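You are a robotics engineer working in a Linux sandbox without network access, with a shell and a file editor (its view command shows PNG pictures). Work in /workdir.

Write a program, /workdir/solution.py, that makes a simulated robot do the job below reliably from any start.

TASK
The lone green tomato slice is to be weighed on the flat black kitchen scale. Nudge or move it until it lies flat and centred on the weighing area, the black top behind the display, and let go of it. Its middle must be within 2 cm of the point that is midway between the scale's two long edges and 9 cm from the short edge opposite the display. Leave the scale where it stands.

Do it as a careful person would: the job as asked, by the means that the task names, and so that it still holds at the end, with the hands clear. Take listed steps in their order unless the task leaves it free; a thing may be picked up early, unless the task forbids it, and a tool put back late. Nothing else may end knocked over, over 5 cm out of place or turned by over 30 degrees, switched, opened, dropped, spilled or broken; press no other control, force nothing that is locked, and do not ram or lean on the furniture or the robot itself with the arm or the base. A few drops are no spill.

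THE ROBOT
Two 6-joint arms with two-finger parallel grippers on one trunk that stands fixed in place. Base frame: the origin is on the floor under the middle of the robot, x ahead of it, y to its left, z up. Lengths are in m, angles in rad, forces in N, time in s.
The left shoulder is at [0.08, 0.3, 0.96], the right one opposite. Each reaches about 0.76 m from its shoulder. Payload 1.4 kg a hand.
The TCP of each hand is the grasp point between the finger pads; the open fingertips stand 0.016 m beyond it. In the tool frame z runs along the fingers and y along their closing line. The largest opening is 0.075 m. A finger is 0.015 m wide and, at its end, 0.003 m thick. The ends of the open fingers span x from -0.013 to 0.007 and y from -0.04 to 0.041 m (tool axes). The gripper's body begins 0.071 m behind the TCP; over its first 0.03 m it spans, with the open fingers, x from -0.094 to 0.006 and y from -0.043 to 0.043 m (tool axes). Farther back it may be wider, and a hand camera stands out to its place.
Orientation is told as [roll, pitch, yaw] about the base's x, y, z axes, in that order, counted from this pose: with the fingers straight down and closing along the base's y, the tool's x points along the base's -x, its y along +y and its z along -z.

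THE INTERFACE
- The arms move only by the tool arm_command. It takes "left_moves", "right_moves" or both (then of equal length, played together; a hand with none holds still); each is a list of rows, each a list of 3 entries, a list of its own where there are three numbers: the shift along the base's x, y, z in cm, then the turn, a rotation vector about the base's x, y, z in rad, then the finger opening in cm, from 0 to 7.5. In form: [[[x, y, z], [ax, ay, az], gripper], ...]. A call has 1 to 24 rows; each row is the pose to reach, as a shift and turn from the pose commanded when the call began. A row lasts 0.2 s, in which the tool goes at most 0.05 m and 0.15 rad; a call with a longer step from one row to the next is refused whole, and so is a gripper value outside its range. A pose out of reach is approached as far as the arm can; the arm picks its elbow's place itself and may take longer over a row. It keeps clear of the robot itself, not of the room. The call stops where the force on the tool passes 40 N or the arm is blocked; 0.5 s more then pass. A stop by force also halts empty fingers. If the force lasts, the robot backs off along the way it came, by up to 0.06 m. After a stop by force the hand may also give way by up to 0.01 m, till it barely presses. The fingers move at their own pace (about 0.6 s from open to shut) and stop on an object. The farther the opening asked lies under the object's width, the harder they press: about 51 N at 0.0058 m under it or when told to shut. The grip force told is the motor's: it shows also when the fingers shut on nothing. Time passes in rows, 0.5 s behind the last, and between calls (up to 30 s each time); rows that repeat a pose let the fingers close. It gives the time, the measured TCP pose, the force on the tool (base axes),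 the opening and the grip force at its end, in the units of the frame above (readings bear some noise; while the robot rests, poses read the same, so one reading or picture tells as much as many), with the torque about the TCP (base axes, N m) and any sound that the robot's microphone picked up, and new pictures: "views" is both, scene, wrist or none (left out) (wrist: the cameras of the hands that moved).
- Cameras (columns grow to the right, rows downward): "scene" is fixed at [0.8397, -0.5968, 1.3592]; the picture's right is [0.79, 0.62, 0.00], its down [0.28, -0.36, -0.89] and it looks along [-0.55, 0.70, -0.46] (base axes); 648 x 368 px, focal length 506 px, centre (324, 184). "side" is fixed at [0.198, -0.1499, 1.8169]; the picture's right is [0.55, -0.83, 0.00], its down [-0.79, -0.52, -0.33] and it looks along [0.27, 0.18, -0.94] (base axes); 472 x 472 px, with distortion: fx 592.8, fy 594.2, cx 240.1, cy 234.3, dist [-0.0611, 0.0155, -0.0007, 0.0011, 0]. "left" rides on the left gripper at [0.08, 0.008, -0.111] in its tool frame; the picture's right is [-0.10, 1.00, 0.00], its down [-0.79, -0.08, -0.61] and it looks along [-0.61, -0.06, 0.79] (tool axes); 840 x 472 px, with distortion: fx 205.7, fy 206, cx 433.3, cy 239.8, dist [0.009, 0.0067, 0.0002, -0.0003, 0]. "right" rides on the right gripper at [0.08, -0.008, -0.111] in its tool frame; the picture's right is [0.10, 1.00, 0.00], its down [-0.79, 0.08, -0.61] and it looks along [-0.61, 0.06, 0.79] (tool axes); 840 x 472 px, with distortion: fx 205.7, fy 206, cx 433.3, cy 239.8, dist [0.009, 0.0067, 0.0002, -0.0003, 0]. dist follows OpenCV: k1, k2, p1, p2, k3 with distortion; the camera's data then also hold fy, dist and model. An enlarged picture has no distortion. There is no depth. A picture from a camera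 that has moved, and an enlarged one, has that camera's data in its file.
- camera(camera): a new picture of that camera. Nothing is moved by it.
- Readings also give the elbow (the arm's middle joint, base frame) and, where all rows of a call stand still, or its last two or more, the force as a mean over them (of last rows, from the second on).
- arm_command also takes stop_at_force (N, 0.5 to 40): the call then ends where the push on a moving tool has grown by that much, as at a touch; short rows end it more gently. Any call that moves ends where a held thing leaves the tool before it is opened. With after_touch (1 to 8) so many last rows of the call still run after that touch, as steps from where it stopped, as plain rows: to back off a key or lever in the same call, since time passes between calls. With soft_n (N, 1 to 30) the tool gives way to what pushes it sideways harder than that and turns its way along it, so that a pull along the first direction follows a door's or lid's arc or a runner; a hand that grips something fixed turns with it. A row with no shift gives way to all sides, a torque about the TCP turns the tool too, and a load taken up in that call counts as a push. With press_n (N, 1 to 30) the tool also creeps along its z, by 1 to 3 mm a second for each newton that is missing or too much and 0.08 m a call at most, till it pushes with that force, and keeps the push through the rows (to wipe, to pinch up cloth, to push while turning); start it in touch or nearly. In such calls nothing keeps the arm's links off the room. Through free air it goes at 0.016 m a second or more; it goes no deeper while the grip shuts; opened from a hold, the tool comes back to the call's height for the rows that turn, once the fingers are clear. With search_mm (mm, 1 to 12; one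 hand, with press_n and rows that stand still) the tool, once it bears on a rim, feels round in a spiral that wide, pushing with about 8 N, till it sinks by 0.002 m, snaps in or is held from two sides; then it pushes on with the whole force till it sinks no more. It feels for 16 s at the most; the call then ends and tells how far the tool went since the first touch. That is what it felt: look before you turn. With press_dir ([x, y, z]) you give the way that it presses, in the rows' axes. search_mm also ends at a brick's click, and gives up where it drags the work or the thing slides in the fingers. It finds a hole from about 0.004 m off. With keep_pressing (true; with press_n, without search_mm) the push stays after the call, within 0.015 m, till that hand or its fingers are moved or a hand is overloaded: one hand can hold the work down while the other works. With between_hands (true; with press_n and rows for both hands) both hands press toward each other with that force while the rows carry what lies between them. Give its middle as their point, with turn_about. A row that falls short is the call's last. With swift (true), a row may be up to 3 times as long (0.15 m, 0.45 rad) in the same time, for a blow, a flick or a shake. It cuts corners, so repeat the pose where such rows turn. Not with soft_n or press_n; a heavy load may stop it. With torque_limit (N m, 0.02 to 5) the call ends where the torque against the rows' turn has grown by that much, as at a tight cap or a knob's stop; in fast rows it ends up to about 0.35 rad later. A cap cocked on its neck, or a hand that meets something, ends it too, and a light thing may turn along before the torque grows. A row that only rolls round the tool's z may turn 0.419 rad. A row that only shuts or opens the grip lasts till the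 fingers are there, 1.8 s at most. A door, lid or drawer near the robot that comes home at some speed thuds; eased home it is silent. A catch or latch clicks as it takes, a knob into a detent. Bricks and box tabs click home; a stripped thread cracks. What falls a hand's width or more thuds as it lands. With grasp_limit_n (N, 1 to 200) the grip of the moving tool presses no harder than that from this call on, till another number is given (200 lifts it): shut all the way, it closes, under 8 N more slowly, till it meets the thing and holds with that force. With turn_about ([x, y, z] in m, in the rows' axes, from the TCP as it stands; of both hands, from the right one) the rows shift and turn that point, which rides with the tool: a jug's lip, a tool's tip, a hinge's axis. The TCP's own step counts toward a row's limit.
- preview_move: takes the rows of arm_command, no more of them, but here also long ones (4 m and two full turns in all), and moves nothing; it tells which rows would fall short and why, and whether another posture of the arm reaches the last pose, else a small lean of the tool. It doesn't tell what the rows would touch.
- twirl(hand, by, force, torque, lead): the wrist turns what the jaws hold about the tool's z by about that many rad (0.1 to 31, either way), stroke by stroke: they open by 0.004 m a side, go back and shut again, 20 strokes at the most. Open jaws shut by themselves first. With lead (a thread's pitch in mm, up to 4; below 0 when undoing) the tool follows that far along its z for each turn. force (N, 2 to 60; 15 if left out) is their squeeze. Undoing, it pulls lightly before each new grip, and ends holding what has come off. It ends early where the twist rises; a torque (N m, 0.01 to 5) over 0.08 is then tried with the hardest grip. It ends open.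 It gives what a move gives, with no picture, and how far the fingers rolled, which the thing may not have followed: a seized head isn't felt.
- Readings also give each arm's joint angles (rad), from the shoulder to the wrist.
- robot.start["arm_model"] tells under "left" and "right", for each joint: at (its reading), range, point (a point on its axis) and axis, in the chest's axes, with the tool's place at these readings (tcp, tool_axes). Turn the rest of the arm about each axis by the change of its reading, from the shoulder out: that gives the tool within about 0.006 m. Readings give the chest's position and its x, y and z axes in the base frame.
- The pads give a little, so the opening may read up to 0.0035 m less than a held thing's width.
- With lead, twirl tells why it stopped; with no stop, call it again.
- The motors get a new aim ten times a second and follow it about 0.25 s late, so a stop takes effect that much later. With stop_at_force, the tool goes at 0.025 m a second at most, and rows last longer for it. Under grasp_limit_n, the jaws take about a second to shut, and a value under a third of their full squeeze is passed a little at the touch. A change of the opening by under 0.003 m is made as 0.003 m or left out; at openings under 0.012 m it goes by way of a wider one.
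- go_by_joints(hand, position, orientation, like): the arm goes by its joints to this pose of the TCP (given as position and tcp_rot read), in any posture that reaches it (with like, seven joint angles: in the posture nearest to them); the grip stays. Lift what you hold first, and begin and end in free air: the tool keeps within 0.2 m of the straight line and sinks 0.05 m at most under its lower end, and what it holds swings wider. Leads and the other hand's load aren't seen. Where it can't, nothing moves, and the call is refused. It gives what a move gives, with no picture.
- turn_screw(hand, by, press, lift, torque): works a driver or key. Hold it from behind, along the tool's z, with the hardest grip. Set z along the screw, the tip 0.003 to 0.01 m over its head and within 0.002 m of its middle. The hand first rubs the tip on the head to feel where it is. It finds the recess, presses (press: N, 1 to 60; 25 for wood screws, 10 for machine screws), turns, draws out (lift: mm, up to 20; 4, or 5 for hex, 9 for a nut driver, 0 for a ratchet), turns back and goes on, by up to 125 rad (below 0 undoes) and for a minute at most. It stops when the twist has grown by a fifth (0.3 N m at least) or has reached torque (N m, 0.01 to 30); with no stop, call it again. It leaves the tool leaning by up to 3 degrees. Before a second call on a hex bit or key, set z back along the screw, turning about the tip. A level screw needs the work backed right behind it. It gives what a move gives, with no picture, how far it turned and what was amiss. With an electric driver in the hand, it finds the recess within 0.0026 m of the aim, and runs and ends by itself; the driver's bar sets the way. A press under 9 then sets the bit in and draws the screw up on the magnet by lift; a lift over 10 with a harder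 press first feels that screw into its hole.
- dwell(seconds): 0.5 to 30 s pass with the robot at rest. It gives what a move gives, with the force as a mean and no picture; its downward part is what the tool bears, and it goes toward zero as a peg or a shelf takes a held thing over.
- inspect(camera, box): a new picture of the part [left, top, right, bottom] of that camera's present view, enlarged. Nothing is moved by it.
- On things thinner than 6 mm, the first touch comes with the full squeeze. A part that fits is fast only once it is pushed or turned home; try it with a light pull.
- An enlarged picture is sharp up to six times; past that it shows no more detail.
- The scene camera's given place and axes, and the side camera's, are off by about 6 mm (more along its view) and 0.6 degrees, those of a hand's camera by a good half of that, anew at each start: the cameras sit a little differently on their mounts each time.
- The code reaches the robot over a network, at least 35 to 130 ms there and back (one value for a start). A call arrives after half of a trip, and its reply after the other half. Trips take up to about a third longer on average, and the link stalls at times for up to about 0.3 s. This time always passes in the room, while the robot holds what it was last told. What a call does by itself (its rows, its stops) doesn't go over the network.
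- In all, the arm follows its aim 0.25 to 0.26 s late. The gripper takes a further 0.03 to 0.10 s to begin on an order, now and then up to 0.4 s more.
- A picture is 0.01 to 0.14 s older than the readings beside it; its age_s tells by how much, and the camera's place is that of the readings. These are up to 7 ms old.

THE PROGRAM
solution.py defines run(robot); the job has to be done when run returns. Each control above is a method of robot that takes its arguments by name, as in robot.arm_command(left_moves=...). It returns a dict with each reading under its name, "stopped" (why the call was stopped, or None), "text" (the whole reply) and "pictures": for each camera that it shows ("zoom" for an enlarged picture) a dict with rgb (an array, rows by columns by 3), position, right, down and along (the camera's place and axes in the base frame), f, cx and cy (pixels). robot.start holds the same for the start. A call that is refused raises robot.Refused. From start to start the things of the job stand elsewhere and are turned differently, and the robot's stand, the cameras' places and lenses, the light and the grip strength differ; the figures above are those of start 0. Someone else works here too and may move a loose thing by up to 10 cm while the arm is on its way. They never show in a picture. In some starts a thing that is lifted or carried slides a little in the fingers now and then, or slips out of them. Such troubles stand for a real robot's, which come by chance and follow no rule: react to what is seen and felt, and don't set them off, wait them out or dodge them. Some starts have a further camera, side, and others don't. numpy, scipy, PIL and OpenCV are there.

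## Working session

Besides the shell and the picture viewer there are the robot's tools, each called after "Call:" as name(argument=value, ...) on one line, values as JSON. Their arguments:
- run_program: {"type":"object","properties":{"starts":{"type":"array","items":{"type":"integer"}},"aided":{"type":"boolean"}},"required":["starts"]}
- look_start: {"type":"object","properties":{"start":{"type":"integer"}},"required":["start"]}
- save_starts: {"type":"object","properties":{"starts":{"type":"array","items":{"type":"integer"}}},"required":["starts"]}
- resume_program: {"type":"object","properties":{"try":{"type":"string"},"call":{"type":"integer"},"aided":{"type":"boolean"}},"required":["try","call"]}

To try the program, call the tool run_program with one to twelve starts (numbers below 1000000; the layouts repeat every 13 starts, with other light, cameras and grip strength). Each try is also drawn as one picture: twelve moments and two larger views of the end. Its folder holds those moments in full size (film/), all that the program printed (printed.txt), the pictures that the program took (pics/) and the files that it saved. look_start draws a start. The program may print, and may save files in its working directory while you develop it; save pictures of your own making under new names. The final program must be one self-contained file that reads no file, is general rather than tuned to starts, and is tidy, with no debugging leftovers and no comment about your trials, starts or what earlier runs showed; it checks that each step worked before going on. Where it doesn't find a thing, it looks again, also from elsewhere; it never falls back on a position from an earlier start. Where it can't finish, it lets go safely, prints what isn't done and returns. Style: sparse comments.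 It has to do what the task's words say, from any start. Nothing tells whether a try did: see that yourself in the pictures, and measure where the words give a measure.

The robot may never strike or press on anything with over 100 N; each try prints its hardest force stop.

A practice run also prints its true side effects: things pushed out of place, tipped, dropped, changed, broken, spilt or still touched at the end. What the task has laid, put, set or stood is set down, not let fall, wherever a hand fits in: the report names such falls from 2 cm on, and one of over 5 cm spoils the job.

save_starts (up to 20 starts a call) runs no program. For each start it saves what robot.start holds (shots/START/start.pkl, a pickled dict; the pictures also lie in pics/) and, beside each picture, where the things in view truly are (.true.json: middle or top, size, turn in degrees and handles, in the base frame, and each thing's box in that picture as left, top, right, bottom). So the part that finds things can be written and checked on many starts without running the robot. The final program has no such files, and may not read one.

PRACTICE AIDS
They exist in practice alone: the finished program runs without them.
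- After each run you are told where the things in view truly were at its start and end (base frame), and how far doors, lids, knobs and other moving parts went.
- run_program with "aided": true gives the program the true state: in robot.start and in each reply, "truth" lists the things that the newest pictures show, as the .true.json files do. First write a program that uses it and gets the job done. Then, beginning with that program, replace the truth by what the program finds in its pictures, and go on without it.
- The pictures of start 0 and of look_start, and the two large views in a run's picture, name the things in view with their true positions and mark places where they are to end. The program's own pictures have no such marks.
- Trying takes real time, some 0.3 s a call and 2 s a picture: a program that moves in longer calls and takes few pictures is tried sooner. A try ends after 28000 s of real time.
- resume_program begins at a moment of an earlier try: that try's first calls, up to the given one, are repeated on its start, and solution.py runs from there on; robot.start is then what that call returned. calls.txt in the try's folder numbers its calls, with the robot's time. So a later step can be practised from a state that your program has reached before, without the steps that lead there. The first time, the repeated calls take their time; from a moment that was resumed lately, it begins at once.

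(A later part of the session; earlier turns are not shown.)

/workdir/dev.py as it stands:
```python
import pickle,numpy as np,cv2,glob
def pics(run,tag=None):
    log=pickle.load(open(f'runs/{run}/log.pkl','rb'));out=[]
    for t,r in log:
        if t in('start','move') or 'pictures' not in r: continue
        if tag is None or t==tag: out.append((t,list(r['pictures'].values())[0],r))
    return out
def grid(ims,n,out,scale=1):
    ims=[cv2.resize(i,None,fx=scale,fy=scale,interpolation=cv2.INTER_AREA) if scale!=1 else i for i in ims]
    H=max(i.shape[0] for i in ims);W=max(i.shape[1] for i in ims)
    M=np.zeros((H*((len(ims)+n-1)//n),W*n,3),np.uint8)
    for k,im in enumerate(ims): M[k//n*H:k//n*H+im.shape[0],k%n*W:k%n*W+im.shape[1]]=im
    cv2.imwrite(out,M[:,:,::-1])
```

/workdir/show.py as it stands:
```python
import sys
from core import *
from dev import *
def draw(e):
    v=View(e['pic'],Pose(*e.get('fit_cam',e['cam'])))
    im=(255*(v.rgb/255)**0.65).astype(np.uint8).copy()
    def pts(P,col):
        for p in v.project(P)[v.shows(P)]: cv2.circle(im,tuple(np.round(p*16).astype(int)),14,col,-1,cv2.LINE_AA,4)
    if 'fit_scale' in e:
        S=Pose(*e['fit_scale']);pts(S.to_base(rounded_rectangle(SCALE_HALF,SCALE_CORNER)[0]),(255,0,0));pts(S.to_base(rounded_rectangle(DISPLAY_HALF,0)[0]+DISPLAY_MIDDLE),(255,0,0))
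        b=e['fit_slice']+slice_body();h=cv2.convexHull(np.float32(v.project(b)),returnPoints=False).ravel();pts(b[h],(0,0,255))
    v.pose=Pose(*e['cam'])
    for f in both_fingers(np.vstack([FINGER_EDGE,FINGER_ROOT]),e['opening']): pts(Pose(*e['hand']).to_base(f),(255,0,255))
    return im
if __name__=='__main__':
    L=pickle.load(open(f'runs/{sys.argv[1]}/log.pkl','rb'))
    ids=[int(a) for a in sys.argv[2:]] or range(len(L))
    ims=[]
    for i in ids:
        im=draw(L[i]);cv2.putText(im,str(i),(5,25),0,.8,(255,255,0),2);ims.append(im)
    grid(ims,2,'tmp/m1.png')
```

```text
 look34 grip-slice [-0.3  2.6 52. ] roll -0.7 pitch 48.8 dskew [-0.6  0.2] slice in scale [44.5 -3.2  6.2] TRUE [46.  -3.5  5. ] tilt 0
  move [  1.4  -3.1 -32.2] err [ 0.  -0.1 -2.4] [-0.   0.5  0.1] dq [ -11.6  -50.7  238.2 -200.2  -22.     1.8] lead [ -2.5 -18.2  10.4 -13.9  -2.9   4.2] t 131.8
 look35 grip-slice [-2.1  0.3 17.8] roll 0.1 pitch 49.4 dskew [-0.1  0.1] slice in scale [46.6 -4.1  5.5] TRUE [46.  -3.5  5. ] tilt 0
  move [  2.    0.5 -18. ] err [1.4 0.1 2.2] [ 0.  -0.3 -0.1] dq [  0.2   1.2  70.7 -87.8   5.1   0.8] lead [ -0.1 -10.   15.8 -12.3   2.3   3.8] t 134.1
 look36 grip-slice [-0.3 -2.7  2.1] roll -0.1 pitch 50.3 dskew [-0. -0.] slice in scale [51.3 -2.6  5.2] TRUE [46.  -3.5  5. ] tilt 0
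  move [-0.7  2.6 -2. ] err [1.2 0.  2.5] [-0.2 -0.1 -0.2] dq [  4.9  12.8 -27.9  20.1   6.    2.6] lead [ 2.4  9.5  1.4  0.8 -4.   3.9] t 135.6
Looking again: the slice is no longer where it was.
  move [ 0.  0. 50.] err [-0.4 -0.2 -0.3] [ 0.1 -0.   0. ] dq [  -0.5   28.3 -248.2  218.7   -1.6    0.3] lead [  2.8  17.7 -19.4  14.6  -2.4   3.6] t 138.4
  move [-166.5  -69.7   98.6] err [0.3 0.2 5.3] [ 0.2 -0.6  0.1] dq [  -7.3 -498.4  228.6  522.   -11.6  -16.3] lead [ -3.3 -15.2   3.8   4.7  -4.6  -3.5] t 142.0
 look38 grip-slice [-178.2    4.2  148.8] roll 2.3 pitch 37.8 dskew [ 2.9 -1.1] slice in scale [ 50.7 -11.9   1.1] TRUE [46.  -3.5  5. ] tilt 0
Not done: the slice wasn't seen lying centred on the weighing area.

start 10: the program ran to its end; ended at 79 s after 48 calls; force stops 0; side effects: none; picture: runs/012_start10/film.png
truly, at the start (base frame, m): green tomato slice middle [0.531, 0.069, 0.933], turned -146.0 degrees; kitchen scale pan top [0.52, 0.029, 0.928], turned -45.0 degrees; kitchen scale tare button middle [0.485, -0.083, 0.929], slid to -0.0 (shut 0.0, open 0.002); kitchen scale middle [0.507, 0.016, 0.919], turned -45.0 degrees; sunflower oil bottle middle [0.672, 0.219, 1.046], turned -45.0 degrees; measuring jug middle [0.719, -0.195, 0.982], turned -15.0 degrees; cupboard door middle [0.524, -0.2, 0.515], turned to 0.0 degrees (shut 0.0, open 94.0); lid middle [0.672, 0.219, 1.177], turned -45.0 degrees
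truly, at the end (base frame, m): green tomato slice middle [0.528, 0.063, 0.933], turned -145.0 degrees; kitchen scale pan top [0.52, 0.029, 0.928], turned -45.0 degrees; kitchen scale tare button middle [0.485, -0.083, 0.929], slid to -0.0 (shut 0.0, open 0.002); kitchen scale middle [0.507, 0.016, 0.919], turned -45.0 degrees; sunflower oil bottle middle [0.672, 0.219, 1.046], turned -45.0 degrees; lid middle [0.672, 0.219, 1.177], turned -45.0 degrees; measuring jug middle [0.719, -0.195, 0.982], turned -15.0 degrees; cupboard door middle [0.524, -0.2, 0.515], turned to 0.0 degrees (shut 0.0, open 94.0)
truly, parts that move: kitchen scale tare button slides from 0 (shut) to 2 (open) mm: -0 at the start, -0 to -0 on the way, -0 at the end; cupboard door turns from 0 (shut) to 94 (open) degrees: 0 at the start, 0 to 0 on the way, 0 at the end
4] lead [ -1.1 -11.1   3.4   7.9  -1.8   1. ] t 55.0
 look12 grip-slice [-191.5    2.7  170. ] roll 1.3 pitch 30.4 dskew [3.  3.2] slice in scale [56.1 -3.9 -2.6] TRUE [50.9 19.8  5. ] tilt 0
Looking again: no clear way to take the slice is within reach.
  move [  7.3  -3.5 -22.1] err [-0.  -0.4  0.9] [-0.2  0.1  0.1] dq [ -12.6  -69.7  185.6 -196.4  -24.9   12.4] lead [ -2.  -14.   11.3 -12.5  -0.8   1.5] t 56.9
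 look13 grip-slice [-186.    -2.   148.3] roll -0.2 pitch 35.2 dskew [-0.1 -0.1] slice in scale [56.7 -6.5 -2.3] TRUE [50.9 19.8  5. ] tilt 0
  move [168.5 -81.3 -87.7] err [-0.2 -1.9  0.2] [0.3 0.1 0.1] dq [  12.5  828.5 -749.2   14.5   13.2    5.2] lead [-0.9  4.6  5.3 -3.9 -0.9 -2.4] t 61.9
 look14 grip-slice [ 9.7 -0.5 38.6] roll -1.1 pitch 33.1 dskew [-2.6 -2.4] slice in scale [51.4 17.9  5.1] TRUE [50.9 19.8  5. ] tilt 0
  move [-8.3  3.6 21.8] err [ 0.5 -0.5 -1.7] [-0.2 -0.  -0.1] dq [   6.3   60.6 -204.4  195.2   14.5   -6.3] lead [  1.9  11.3 -14.8  12.9   5.5  -0.7] t 64.2
 look15 grip-slice [ 1.4  0.5 57.5] roll -0.5 pitch 30.8 dskew [-0.6 -0.5] slice in scale [51.  21.1  5.6] TRUE [50.9 19.8  5. ] tilt 0
  move [ -1.6  -0.4 -37.4] err [ 0.1 -0.6 -1.6] [-0.1  0.2 -0.2] dq [   5.2  -35.4  214.1 -161.6    7.     0.2] lead [  1.6 -17.6  10.9 -11.    7.2   3.8] t 67.2
 look16 grip-slice [-0.2 -1.1 18.5] roll -0.1 pitch 29.8 dskew [0.1 0.1] slice in scale [51.5 20.8  5.1] TRUE [50.9 19.8  5. ] tilt 0
  move [  0.6   0.9 -18.5] err [0.3 0.2 0.9] [-0.1 -0.1  0.2] dq [ -2.3 -16.3  99.8 -90.5   2.4   4.1] lead [ -1.5 -13.4   8.7  -9.1   5.   -0.5] t 69.5
 look17 grip-slice [ 0.7 -0.9  0.4] roll 0.1 pitch 30.2 dskew [ 0.1 -0.1] slice in scale [51.2 20.4  5.4] TRUE [50.9 19.8  5. ] tilt 0
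   STOP stopped in row 3 (left hand): the held thing left the tool; the commanded pose is now the measured one
Looking again: stopped in row 3 (left hand): the held thing left the tool; the commanded pose is now the measured one.
 grip 0.075 0.0749 0.0
  move [ 0.  0. 50.] err [ 0.1  0.1 -1.2] [0. 0. 0.] dq [  -0.3   47.1 -276.5  229.3   -0.1   -0.2] lead [  0.3  18.  -21.5  16.4   0.2   0.2] t 75.4
  move [-165.2   82.    98.9] err [-1.7  2.  -1.1] [ 0.1  0.4 -0.2] dq [ -12.3 -810.6  718.8   18.2  -16.9  -16.6] lead [  1.3 -12.3   7.7   8.5   1.1   2.9] t 79.0
 look18 grip-slice [-190.7    4.8  170.9] roll 1.2 pitch 30.6 dskew [3. 3.] slice in scale [53.5 -4.3 -2.4] TRUE [48.1 18.4  5. ] tilt 0
Not done: the slice wasn't seen lying centred on the weighing area.

start 11: the program ran to its end; ended at 112 s after 68 calls; force stops 0; side effects: none; picture: runs/012_start11/film.png
truly, at the start (base frame, m): green tomato slice middle [0.472, -0.129, 0.933], turned -97.0 degrees; kitchen scale pan top [0.511, -0.097, 0.928], turned -45.0 degrees; kitchen scale tare button middle [0.477, -0.209, 0.929], slid to -0.0 (shut 0.0, open 0.002); kitchen scale middle [0.499, -0.11, 0.919], turned -45.0 degrees; measuring jug middle [0.71, -0.322, 0.982], turned -15.0 degrees; sunflower oil bottle middle [0.707, 0.184, 1.046], turned -45.0 degrees; cupboard door middle [0.559, -0.236, 0.515], turned to 0.0 degrees (shut 0.0, open 94.0); lid middle [0.707, 0.184, 1.177], turned -45.0 degrees
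truly, at the end (base frame, m): green tomato slice middle [0.517, -0.095, 0.933], turned -95.0 degrees; kitchen scale pan top [0.511, -0.097, 0.928], turned -45.0 degrees; kitchen scale tare button middle [0.477, -0.209, 0.929], slid to -0.0 (shut 0.0, open 0.002); kitchen scale middle [0.499, -0.11, 0.919], turned -45.0 degrees; sunflower oil bottle middle [0.707, 0.184, 1.046], turned -45.0 degrees; measuring jug middle [0.71, -0.322, 0.982], turned -15.0 degrees; lid middle [0.707, 0.184, 1.177], turned -45.0 degrees
truly, parts that move: kitchen scale tare button slides from 0 (shut) to 2 (open) mm: -0 at the start, -0 to -0 on the way, -0 at the end; cupboard door turns from 0 (shut) to 94 (open) degrees: 0 at the start, 0 to 0 on the way, 0 at the end
 dq [  -7.4 -550.4  231.8  255.8  -12.3  -14.1] lead [ -2.9 -14.5   5.3  -2.   -3.1  -3.3] t 86.0
 look18 grip-slice [-148.3    4.9  148.3] roll -0.1 pitch 34.4 dskew [-0.2 -0. ] slice in scale [-35.6  -1.6   7. ] TRUE [-33.2  -2.1   5. ] tilt 0
  move [140.5  50.5 -87.8] err [ 2.6  0.9 -2. ] [ 0.1 -0.1 -0.4] dq [  -7.   583.9 -296.2 -212.9    3.5    9.5] lead [-3.6  7.5 -6.8 -2.2  1.6 -2.2] t 90.4
 look19 grip-slice [ 5.6 -1.5 56.7] roll 0.1 pitch 30.0 dskew [-0.   0.1] slice in scale [-35.7  -2.2   6.7] TRUE [-33.2  -2.1   5. ] tilt 0
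  move [ -5.8  -0.5 -36.7] err [-1.3  1.  -1.4] [-0.3  0.4  0.1] dq [   7.9  -21.4  177.9 -147.5    2.4   -2.7] lead [ -0.3 -19.5  16.3 -12.7  -6.9  -4. ] t 93.2
 look20 grip-slice [-1.7 -1.1 18.6] roll -0.0 pitch 29.5 dskew [0.1 0.1] slice in scale [-35.1  -2.1   5.9] TRUE [-33.2  -2.1   5. ] tilt 0
  move [  1.    1.6 -18.6] err [-1.1 -1.4  0. ] [-0.2  0.1  0. ] dq [  1.5   1.6  73.8 -81.2   3.3   2.2] lead [  2.7  14.2  11.7 -13.    3.7   3.2] t 95.5
 look21 grip-slice [-1.7 -1.1  0.6] roll -0.1 pitch 29.9 dskew [ 0.1 -0.1] slice in scale [-34.7  -2.2   5.8] TRUE [-33.2  -2.1   5. ] tilt 0
 grip 0.061 0.0615 2.0
 look22 grip-slice [ 1.9  1.1 -1.4] roll -0.1 pitch 30.2 dskew [-0.  -0.1] slice in scale [-38.3  -3.4   7.8] TRUE [-33.9  -4.2   6. ] tilt 0
  move [ 0.  -0.   9.7] err [-0.2 -0.1 -2.3] [-0.1  0.2  0.1] dq [ -0.2  -1.7 -28.2  32.9  -0.6  -1. ] lead [  2.4 -20.4 -12.7   6.4   4.2   3.1] t 99.2
 look23 grip-slice [ 1.7  1.  -1.2] roll -0.2 pitch 29.9 dskew [-0.1  0.1] slice in scale [-38.3  -3.2  14.3] TRUE [-33.9  -4.2  12. ] tilt 0
  move [39.7 42.6  2.2] err [-0.7 -0.3 -2.7] [-0.1  0.1 -0.2] dq [  51.6  216.7 -316.2   99.3    3.2    9.2] lead [  1.3  13.3 -21.2  11.6  -4.4  -0.3] t 102.3
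Looking again: the slice is no longer where it was.
  move [ 0.   0.  -7.1] err [-0.6 -0.2  0.7] [-0.   0.1  0.1] dq [  0.   -0.3  25.2 -22.9  -0.5  -0.8] lead [  1.3  14.   15.1 -16.7  -3.9   0.5] t 103.9
 grip 0.075 0.075 0.0
  move [ 0.  0. 50.] err [0.8 0.6 1.8] [0. 0. 0.] dq [   0.5   26.  -247.7  221.6    0.2    0.4] lead [ 0.8  6.6  1.5 -2.7 -4.2  0.1] t 108.4
  move [-172.8  -95.6  103.5] err [-1.8  0.7 -0.7] [ 0.2 -0.2  0.2] dq [ -56.9 -800.8  575.8  131.2  -12.1  -13.1] lead [-7.  -9.   1.3  9.1 -4.4 -5.5] t 112.2
 look25 grip-slice [-200.9  -16.   159. ] roll 0.0 pitch 35.2 dskew [-0.1  0. ] slice in scale [22.4 -1.9  6.4] TRUE [23.3 -2.1  5. ] tilt 0
Done: the slice lies 0.3 cm from the middle of the weighing area.

start 12: the program ran to its end; ended at 133 s after 76 calls; force stops 0; side effects: none; picture: runs/012_start12/film.png
truly, at the start (base frame, m): green tomato slice middle [0.492, 0.005, 0.933], turned 156.0 degrees; kitchen scale pan top [0.554, -0.005, 0.928], turned -45.0 degrees; kitchen scale tare button middle [0.519, -0.117, 0.929], slid to -0.0 (shut 0.0, open 0.002); sunflower oil bottle middle [0.636, 0.255, 1.046], turned -45.0 degrees; kitchen scale middle [0.541, -0.018, 0.919], turned -45.0 degrees; measuring jug middle [0.753, -0.229, 0.982], turned -15.0 degrees; lid middle [0.636, 0.255, 1.177], turned -45.0 degrees; cupboard door middle [0.489, -0.165, 0.515], turned to 0.0 degrees (shut 0.0, open 94.0); buttermilk carton middle [0.771, 0.106, 1.026], turned -35.0 degrees
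truly, at the end (base frame, m): green tomato slice middle [0.494, 0.006, 0.933], turned 155.0 degrees; kitchen scale pan top [0.554, -0.005, 0.928], turned -45.0 degrees; kitchen scale tare button middle [0.519, -0.117, 0.929], slid to -0.0 (shut 0.0, open 0.002); kitchen scale middle [0.541, -0.018, 0.919], turned -45.0 degrees; sunflower oil bottle middle [0.636, 0.255, 1.046], turned -45.0 degrees; lid middle [0.636, 0.255, 1.177], turned -45.0 degrees; measuring jug middle [0.753, -0.229, 0.982], turned -15.0 degrees; cupboard door middle [0.489, -0.165, 0.515], turned to 0.0 degrees (shut 0.0, open 94.0); lid middle [0.771, 0.106, 1.141], turned -35.0 degrees; buttermilk carton middle [0.771, 0.106, 1.026], turned -35.0 degrees
truly, parts that move: kitchen scale tare button slides from 0 (shut) to 2 (open) mm: -0 at the start, -0 to -0 on the way, -0 at the end; cupboard door turns from 0 (shut) to 94 (open) degrees: 0 at the start, 0 to 0 on the way, 0 at the end
 -0.1] roll 0.0 pitch 32.2 dskew [ 0.  -0.1] slice in scale [-17.1  52.1   5.9] TRUE [-19.1  50.2   5. ] tilt 0
   STOP stopped in row 3 (left hand): the held thing left the tool; the commanded pose is now the measured one
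Looking again: stopped in row 3 (left hand): the held thing left the tool; the commanded pose is now the measured one.
 grip 0.075 0.075 0.0
  move [ 0.  0. 50.] err [ 0.2  0.7 -3.4] [ 0.2  0.3 -0. ] dq [  -1.4   45.1 -265.2  226.9   -0.6   -1.3] lead [  1.4  11.6 -17.1  11.4   0.6   1.2] t 108.8
  move [-153.9  102.9  101. ] err [-1.9  1.9 -0.7] [ 0.5  0.1 -0. ] dq [  11.  -774.7  651.9   81.2   16.3    9.6] lead [  2.  -11.    7.5   5.1  -1.2   6.6] t 112.4
 look26 grip-slice [-183.6    7.6  167.4] roll 1.3 pitch 31.3 dskew [2.6 2.3] slice in scale [-16.9  32.6   3.1] TRUE [-19.1  50.2   5. ] tilt 0
  move [ 150.6 -104.9 -107.5] err [-0.2 -1.   1.1] [0.1 0.1 0.1] dq [  -7.   670.7 -435.3 -246.4  -24.4    2.5] lead [-6.3  8.6 -2.9 -2.1 -7.5  2.9] t 117.7
 look27 grip-slice [-2.4 -6.9 44.2] roll -0.5 pitch 32.5 dskew [-0.8 -0.2] slice in scale [-16.5  37.9   5.3] TRUE [-19.1  50.2   5. ] tilt 0
  move [  5.7   3.9 -24.2] err [-0.5  1.2 -2. ] [0.1 0.3 0.1] dq [-12.3  11.7  80.4 -78.4   0.9 -14.6] lead [-3.6 11.   2.4 -7.9  2.3 -4. ] t 120.4
 look28 grip-slice [-1.5  0.2 15.4] roll -0.4 pitch 34.4 dskew [-1.8 -2. ] slice in scale [-16.5  51.1   5.7] TRUE [-19.1  50.2   5. ] tilt 0
  move [  1.4  -1.4 -15.2] err [-0.8 -0.1  1.1] [ 0.1 -0.1 -0.2] dq [  5.2  49.6 -38.9  29.    9.7  -3.7] lead [  1.1  15.4 -11.9   2.3   0.6  -1.2] t 122.9
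 look29 grip-slice [-0.1  1.8  0.3] roll 0.2 pitch 32.1 dskew [-0. -0.] slice in scale [-16.4  51.3   5.8] TRUE [-19.1  50.2   5. ] tilt 0
   STOP stopped in row 3 (left hand): the held thing left the tool; the commanded pose is now the measured one
Looking again: stopped in row 3 (left hand): the held thing left the tool; the commanded pose is now the measured one.
 grip 0.075 0.0748 0.0
  move [ 0.  0. 50.] err [ 0.6  0.2 -2.3] [ 0.1  0.1 -0. ] dq [  -1.    45.6 -269.3  225.6   -0.5   -0.9] lead [  1.1  14.1 -18.5  15.4   0.5   0.9] t 129.4
  move [-154.7   99.5  100.1] err [-2.7  1.1 -1.5] [ 0.3  0.2 -0.1] dq [  17.7 -778.6  668.    65.4   12.2   19.7] lead [ 0.7 -9.7  3.  10.1  1.7  3. ] t 133.1
 look30 grip-slice [-183.     3.8  166.6] roll 1.2 pitch 31.4 dskew [2.7 2.1] slice in scale [-14.5  33.    2.9] TRUE [-16.3  50.2   5. ] tilt 0
Not done: the slice wasn't seen lying centred on the weighing area.
```

```bash
cd /workdir && cat > show2.py <<'E'
import sys
from show import *
ims=[]
for a in sys.argv[2:]:
    st,i=a.split(':');L=pickle.load(open(f'runs/{sys.argv[1]}_start{st}/log.pkl','rb'))
    im=draw(L[int(i)]);cv2.putText(im,a,(5,25),0,.8,(255,255,0),2);ims.append(im)
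grid(ims,2,'tmp/m1.png')
E
python show2.py 012 5:2 6:23 9:32 10:13 7:45 8:25 9:37 3:60
```

```text
(no output)
```

View /workdir/tmp/m1.png

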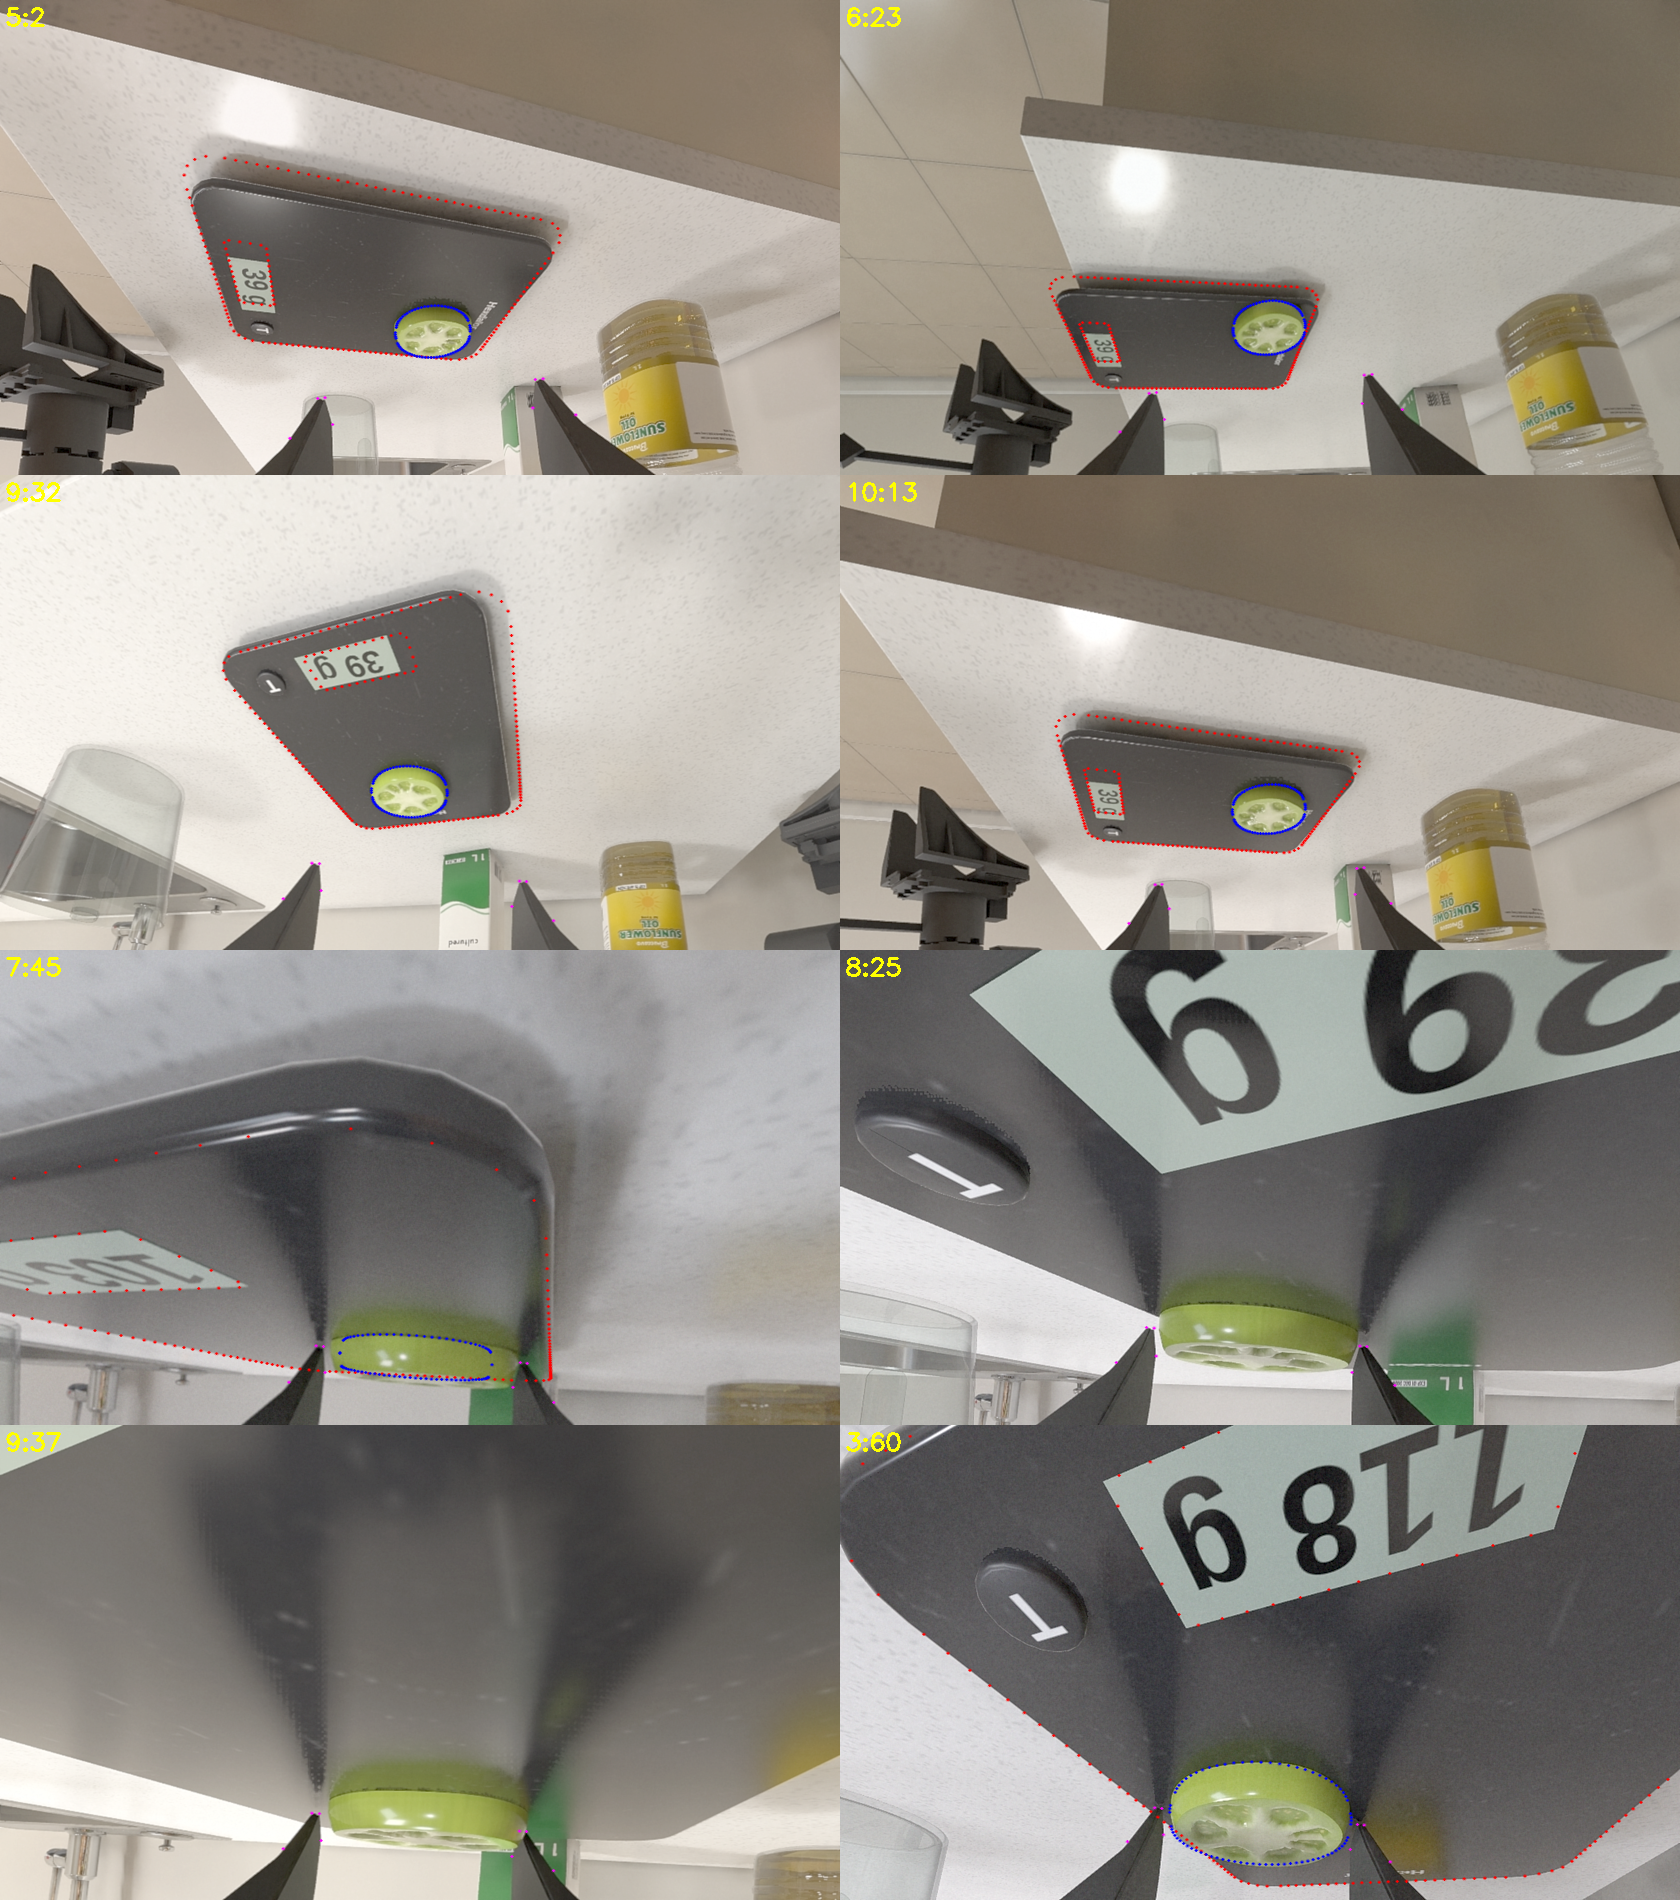

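```bash
cd /workdir && grep -h -B3 -A1 "STOP" runs/012_start0/printed.txt | grep -v "^  move\|look" | head -14 | cut -c1-100; grep -h " grip 0.061" runs/012_start*/printed.txt | tr '\n' ';'; cat > solution.py <<'E'
import numpy as np,pickle
def run(robot):
    Z=[0,0,0]
    def g(o,lim,n=1):
        r=robot.arm_command(right_moves=[[Z,Z,o]]*n,grasp_limit_n=lim)
        return f"{r['right_opening']*1e3:.1f}/{r['right_gripper_force']}{'*' if r['stopped'] else ''}"
    for o,lim in [(0,2),(0,2),(0,2.5),(0,3),(5.8,2),(5.8,3),(5.8,5),(5.8,200),(5.5,2),(5.5,3),(6.1,200),(6.1,2),(0,1.5)]:
        print(o,lim,' '.join([g(o,lim) for _ in range(3)]+[g(o,lim,8) for _ in range(3)]),g(7.5,lim,2))
E
```

```text
 grip 0.061 0.0612 9.6
   STOP stopped in row 1 (right hand): the held thing left the tool; the commanded pose is now the m
--
 grip 0.061 0.0608 4.8
   STOP stopped in row 1 (right hand): the held thing left the tool; the commanded pose is now the m
--
 grip 0.061 0.0608 3.2
   STOP stopped in row 1 (right hand): the held thing left the tool; the commanded pose is now the m
--
 grip 0.061 0.0608 5.3
   STOP stopped in row 1 (right hand): the held thing left the tool; the commanded pose is now the m
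--
 grip 0.061 0.0608 4.8
   STOP stopped in row 1 (right hand): the held thing left the tool; the commanded pose is now the m
 grip 0.061 0.0612 9.6; grip 0.061 0.0608 4.8; grip 0.061 0.0608 3.2; grip 0.061 0.0608 5.3; grip 0.061 0.0608 4.8; grip 0.061 0.0614 8.4; grip 0.061 0.0615 2.0; grip 0.061 0.0612 1.7; grip 0.061 0.0619 12.3; grip 0.061 0.0612 1.4;
```

Call:
resume_program(try="010_start0", call=12)

```text
start 0: the program ran to its end; ended at 173 s after 91 calls; force stops 0; side effects: slice broken; picture: runs/013_start0/film.png
truly, at the start (base frame, m): green tomato slice middle [0.566, -0.001, 0.933], turned 173.0 degrees; kitchen scale pan top [0.579, -0.03, 0.928], turned -45.0 degrees; kitchen scale tare button middle [0.544, -0.143, 0.929], slid to -0.0 (shut 0.0, open 0.002); sunflower oil bottle middle [0.636, 0.255, 1.046], turned -45.0 degrees; kitchen scale middle [0.566, -0.043, 0.919], turned -45.0 degrees; lid middle [0.636, 0.255, 1.177], turned -45.0 degrees; measuring jug middle [0.779, -0.256, 0.982], turned -15.0 degrees; cupboard door middle [0.489, -0.165, 0.515], turned to 0.0 degrees (shut 0.0, open 94.0); buttermilk carton middle [0.771, 0.106, 1.026], turned -35.0 degrees
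truly, at the end (base frame, m): green tomato slice middle [0.563, -0.007, 0.933], turned 177.0 degrees; kitchen scale pan top [0.579, -0.03, 0.928], turned -45.0 degrees; kitchen scale middle [0.566, -0.043, 0.919], turned -45.0 degrees; kitchen scale tare button middle [0.544, -0.143, 0.929], slid to -0.0 (shut 0.0, open 0.002); buttermilk carton middle [0.771, 0.106, 1.026], turned -35.0 degrees; sunflower oil bottle middle [0.636, 0.255, 1.046], turned -45.0 degrees; lid middle [0.771, 0.106, 1.141], turned -35.0 degrees; measuring jug middle [0.779, -0.256, 0.982], turned -15.0 degrees; lid middle [0.636, 0.255, 1.177], turned -45.0 degrees
truly, parts that move: kitchen scale tare button slides from 0 (shut) to 2 (open) mm: -0 at the start, -0 to -0 on the way, -0 at the end; cupboard door turns from 0 (shut) to 94 (open) degrees: 0 at the start, 0 to 0 on the way, 0 at the end
0 2 60.8/10.1 53.6/11.3 50.8/4.7 51.8/6.2 51.8/6.0 51.8/6.1 74.9/0.1
0 2 60.1/10.8 58.3/1.9 58.3/1.6 58.3/1.7 58.3/1.6 58.3/1.7 74.9/0.0
0 2.5 60.5/1.2 54.0/14.1 51.1/6.2 51.1/5.9 51.1/6.4 51.1/5.9 74.9/0.1
0 3 59.8/0.8 52.2/15.2 50.4/5.2 50.8/7.1 50.8/6.7 50.8/5.8 74.9/0.1
5.8 2 60.1/11.1 58.3/1.3 58.3/1.4 58.3/1.2 58.3/1.4 58.3/1.2 74.9/0.0
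5.8 3 58.7/13.7 58.3/1.3* 58.3/1.8 58.3/1.7 58.3/1.7 58.3/1.5 74.9/0.0
5.8 5 59.0/12.1 56.9/2.0* 56.9/1.9 56.9/1.4 56.9/1.9 56.9/2.0 74.9/0.1
5.8 200 58.0/1.9 58.0/1.7* 58.0/1.5 58.0/1.7 58.0/1.7 58.0/1.6 74.9/0.0
5.5 2 60.5/1.4 55.4/13.8* 55.1/0.0* 55.4/1.9 55.4/2.3 55.4/2.1 74.9/0.1
5.5 3 59.0/9.5 55.4/2.4* 55.4/1.9 55.4/2.0 55.4/1.9 55.4/2.0 74.5/0.1
6.1 200 60.8/0.2 60.5/0.3 60.5/0.5 60.5/0.2 60.5/0.8 60.5/0.6 74.5/0.0
6.1 2 60.1/0.9 59.8/0.4 59.8/0.6 59.8/0.7 59.8/0.6 59.8/0.0 74.9/0.0
0 1.5 60.1/0.2 51.8/11.3 48.2/18.6 48.2/5.9 49.0/5.3 49.0/5.3 74.9/0.1
```

```bash
cd /workdir && cat > solution.py <<'E'
import numpy as np,pickle
def run(robot):
    Z=[0,0,0]
    def g(os,lim):
        r=robot.arm_command(right_moves=[[Z,Z,o] for o in os],grasp_limit_n=lim)
        return f"{r['right_opening']*1e3:.1f}/{r['right_gripper_force']}{'*' if r['stopped'] else ''}"
    for lim in (200,200,5,5,3,3):
        print('separate',lim,' '.join([g([o,o],lim) for o in (7.16,6.84,6.52,6.2)]+[g([6.2]*6,lim) for _ in range(2)]),g([7.5],lim))
    for lim in (200,200,5,5):
        print('onecall',lim,' '.join([g([7.16,6.84,6.84,6.52,6.52,6.2,6.2],lim)]+[g([6.2]*6,lim) for _ in range(2)]),g([7.5],lim))
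E
```

```text
(no output)
```

Call:
resume_program(try="010_start0", call=12)

```text
start 0: the program ran to its end; ended at 107 s after 58 calls; force stops 0; side effects: none; picture: runs/014_start0/film.png
truly, at the start (base frame, m): green tomato slice middle [0.566, -0.001, 0.933], turned 173.0 degrees; kitchen scale pan top [0.579, -0.03, 0.928], turned -45.0 degrees; kitchen scale tare button middle [0.544, -0.143, 0.929], slid to -0.0 (shut 0.0, open 0.002); sunflower oil bottle middle [0.636, 0.255, 1.046], turned -45.0 degrees; kitchen scale middle [0.566, -0.043, 0.919], turned -45.0 degrees; lid middle [0.636, 0.255, 1.177], turned -45.0 degrees; measuring jug middle [0.779, -0.256, 0.982], turned -15.0 degrees; cupboard door middle [0.489, -0.165, 0.515], turned to 0.0 degrees (shut 0.0, open 94.0); buttermilk carton middle [0.771, 0.106, 1.026], turned -35.0 degrees
truly, at the end (base frame, m): green tomato slice middle [0.566, -0.003, 0.933], turned 163.0 degrees; kitchen scale pan top [0.579, -0.03, 0.928], turned -45.0 degrees; kitchen scale middle [0.566, -0.043, 0.919], turned -45.0 degrees; kitchen scale tare button middle [0.544, -0.143, 0.929], slid to -0.0 (shut 0.0, open 0.002); buttermilk carton middle [0.771, 0.106, 1.026], turned -35.0 degrees; sunflower oil bottle middle [0.636, 0.255, 1.046], turned -45.0 degrees; lid middle [0.771, 0.106, 1.141], turned -35.0 degrees; measuring jug middle [0.779, -0.256, 0.982], turned -15.0 degrees; lid middle [0.636, 0.255, 1.177], turned -45.0 degrees
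truly, parts that move: kitchen scale tare button slides from 0 (shut) to 2 (open) mm: -0 at the start, -0 to -0 on the way, -0 at the end; cupboard door turns from 0 (shut) to 94 (open) degrees: 0 at the start, 0 to 0 on the way, 0 at the end
separate 200 72.0/0.0 68.0/0.7 66.2/0.0* 61.9/1.4* 61.9/2.2 61.9/2.0 74.9/0.1
separate 200 72.0/0.0 68.0/0.6 64.8/0.5 61.9/1.3 61.9/1.3 61.9/1.5 74.9/0.1
separate 5 72.0/0.1 68.8/0.0 65.2/0.9* 60.5/2.5* 61.9/1.7 61.9/1.2 74.9/0.1
separate 5 72.0/0.1 68.0/0.0 65.2/0.6* 60.5/2.7* 62.6/1.4 61.9/1.1 74.9/0.0
separate 3 70.9/0.1 67.0/0.7 65.2/0.4 62.3/11.5* 61.9/1.9 61.9/1.6 74.9/0.0
separate 3 72.0/0.0 68.0/0.0 64.1/0.7 62.3/0.1 62.6/1.1 62.6/0.7 74.9/0.1
onecall 200 61.9/1.1* 62.3/0.8 62.3/1.2 74.9/0.1
onecall 200 61.9/1.0* 61.9/1.2 61.9/1.0 74.9/0.1
onecall 5 61.2/1.5* 60.8/0.9 60.8/1.2 74.9/0.0
onecall 5 59.0/3.4* 62.3/0.6 62.3/0.9 74.9/0.1
```

```bash
cd /workdir && cat > solution.py <<'E'
import numpy as np,pickle,os
def run(robot):
    Z=[0,0,0];log=[];lim=200
    def g(os):
        r=robot.arm_command(right_moves=[[Z,Z,o] for o in os],grasp_limit_n=lim)
        return r
    def pic():
        p=robot.inspect(camera='right',box=[345,160,520,259])['pictures']['zoom'];log.append(p)
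        c=p['rgb'].astype(float);m=((c[...,1]-c[...,2])>60)&(c[...,1]>120)
        x=np.where(m.sum(0)>8)[0];return x.max()-x.min()
    print('width',pic())
    for lim in [200]*5+[5]*5:
        R=[g([6.1]*2)]+[g([6.1]*2) for _ in range(5)]
        w=pic();g([7.5]*3)
        print(lim,' '.join(f"{r['right_opening']*1e3:.1f}/{r['right_gripper_force']}{'*' if r['stopped'] else ''}" for r in R),'width',w,pic())
    pickle.dump(log,open('log.pkl','wb'))
E
```

```text
(no output)
```

Call:
resume_program(try="010_start0", call=12)

```text
start 0: the program ran to its end; ended at 108 s after 91 calls; force stops 0; side effects: none; picture: runs/015_start0/film.png
truly, at the start (base frame, m): green tomato slice middle [0.566, -0.001, 0.933], turned 173.0 degrees; kitchen scale pan top [0.579, -0.03, 0.928], turned -45.0 degrees; kitchen scale tare button middle [0.544, -0.143, 0.929], slid to -0.0 (shut 0.0, open 0.002); sunflower oil bottle middle [0.636, 0.255, 1.046], turned -45.0 degrees; kitchen scale middle [0.566, -0.043, 0.919], turned -45.0 degrees; lid middle [0.636, 0.255, 1.177], turned -45.0 degrees; measuring jug middle [0.779, -0.256, 0.982], turned -15.0 degrees; cupboard door middle [0.489, -0.165, 0.515], turned to 0.0 degrees (shut 0.0, open 94.0); buttermilk carton middle [0.771, 0.106, 1.026], turned -35.0 degrees
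truly, at the end (base frame, m): green tomato slice middle [0.565, -0.003, 0.933], turned 162.0 degrees; kitchen scale pan top [0.579, -0.03, 0.928], turned -45.0 degrees; kitchen scale middle [0.566, -0.043, 0.919], turned -45.0 degrees; kitchen scale tare button middle [0.544, -0.143, 0.929], slid to -0.0 (shut 0.0, open 0.002); buttermilk carton middle [0.771, 0.106, 1.026], turned -35.0 degrees; sunflower oil bottle middle [0.636, 0.255, 1.046], turned -45.0 degrees; lid middle [0.771, 0.106, 1.141], turned -35.0 degrees; measuring jug middle [0.779, -0.256, 0.982], turned -15.0 degrees; lid middle [0.636, 0.255, 1.177], turned -45.0 degrees
truly, parts that move: kitchen scale tare button slides from 0 (shut) to 2 (open) mm: -0 at the start, -0 to -0 on the way, -0 at the end; cupboard door turns from 0 (shut) to 94 (open) degrees: 0 at the start, 0 to 0 on the way, 0 at the end
width 470
200 61.6/2.5* 61.6/0.8 61.2/0.0 61.6/0.7 61.6/0.5 61.6/0.5 width 473 492
200 61.2/1.2* 60.8/1.2 60.8/0.9 60.8/1.2 60.8/1.0 60.8/1.0 width 469 490
200 60.5/1.4* 60.5/0.8 60.5/1.5 60.5/1.1 60.5/0.9 60.5/1.2 width 460 490
200 60.5/1.2* 60.5/1.0 60.5/0.9 60.5/0.5 60.5/1.7 60.5/1.4 width 458 490
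200 60.5/1.6* 60.5/1.1 60.5/1.6 60.5/0.5 60.5/1.5 60.5/1.5 width 456 488
5 59.8/2.6* 59.8/2.2 59.8/2.2 59.8/1.6 59.8/2.0 59.8/1.5 width 446 488
5 59.0/3.3* 61.2/0.8 61.2/1.8 61.2/0.9 61.2/1.4 61.2/1.1 width 455 484
5 59.8/2.9* 59.8/1.9 59.8/2.2 59.8/1.6 59.8/1.8 59.8/1.7 width 442 484
5 54.4/6.6* 60.8/1.2 60.8/1.0 60.8/0.8 60.8/1.3 60.8/1.1 width 455 486
5 58.7/3.3* 60.8/0.9 60.8/1.1 60.8/1.7 60.8/1.3 60.8/1.4 width 455 480
```

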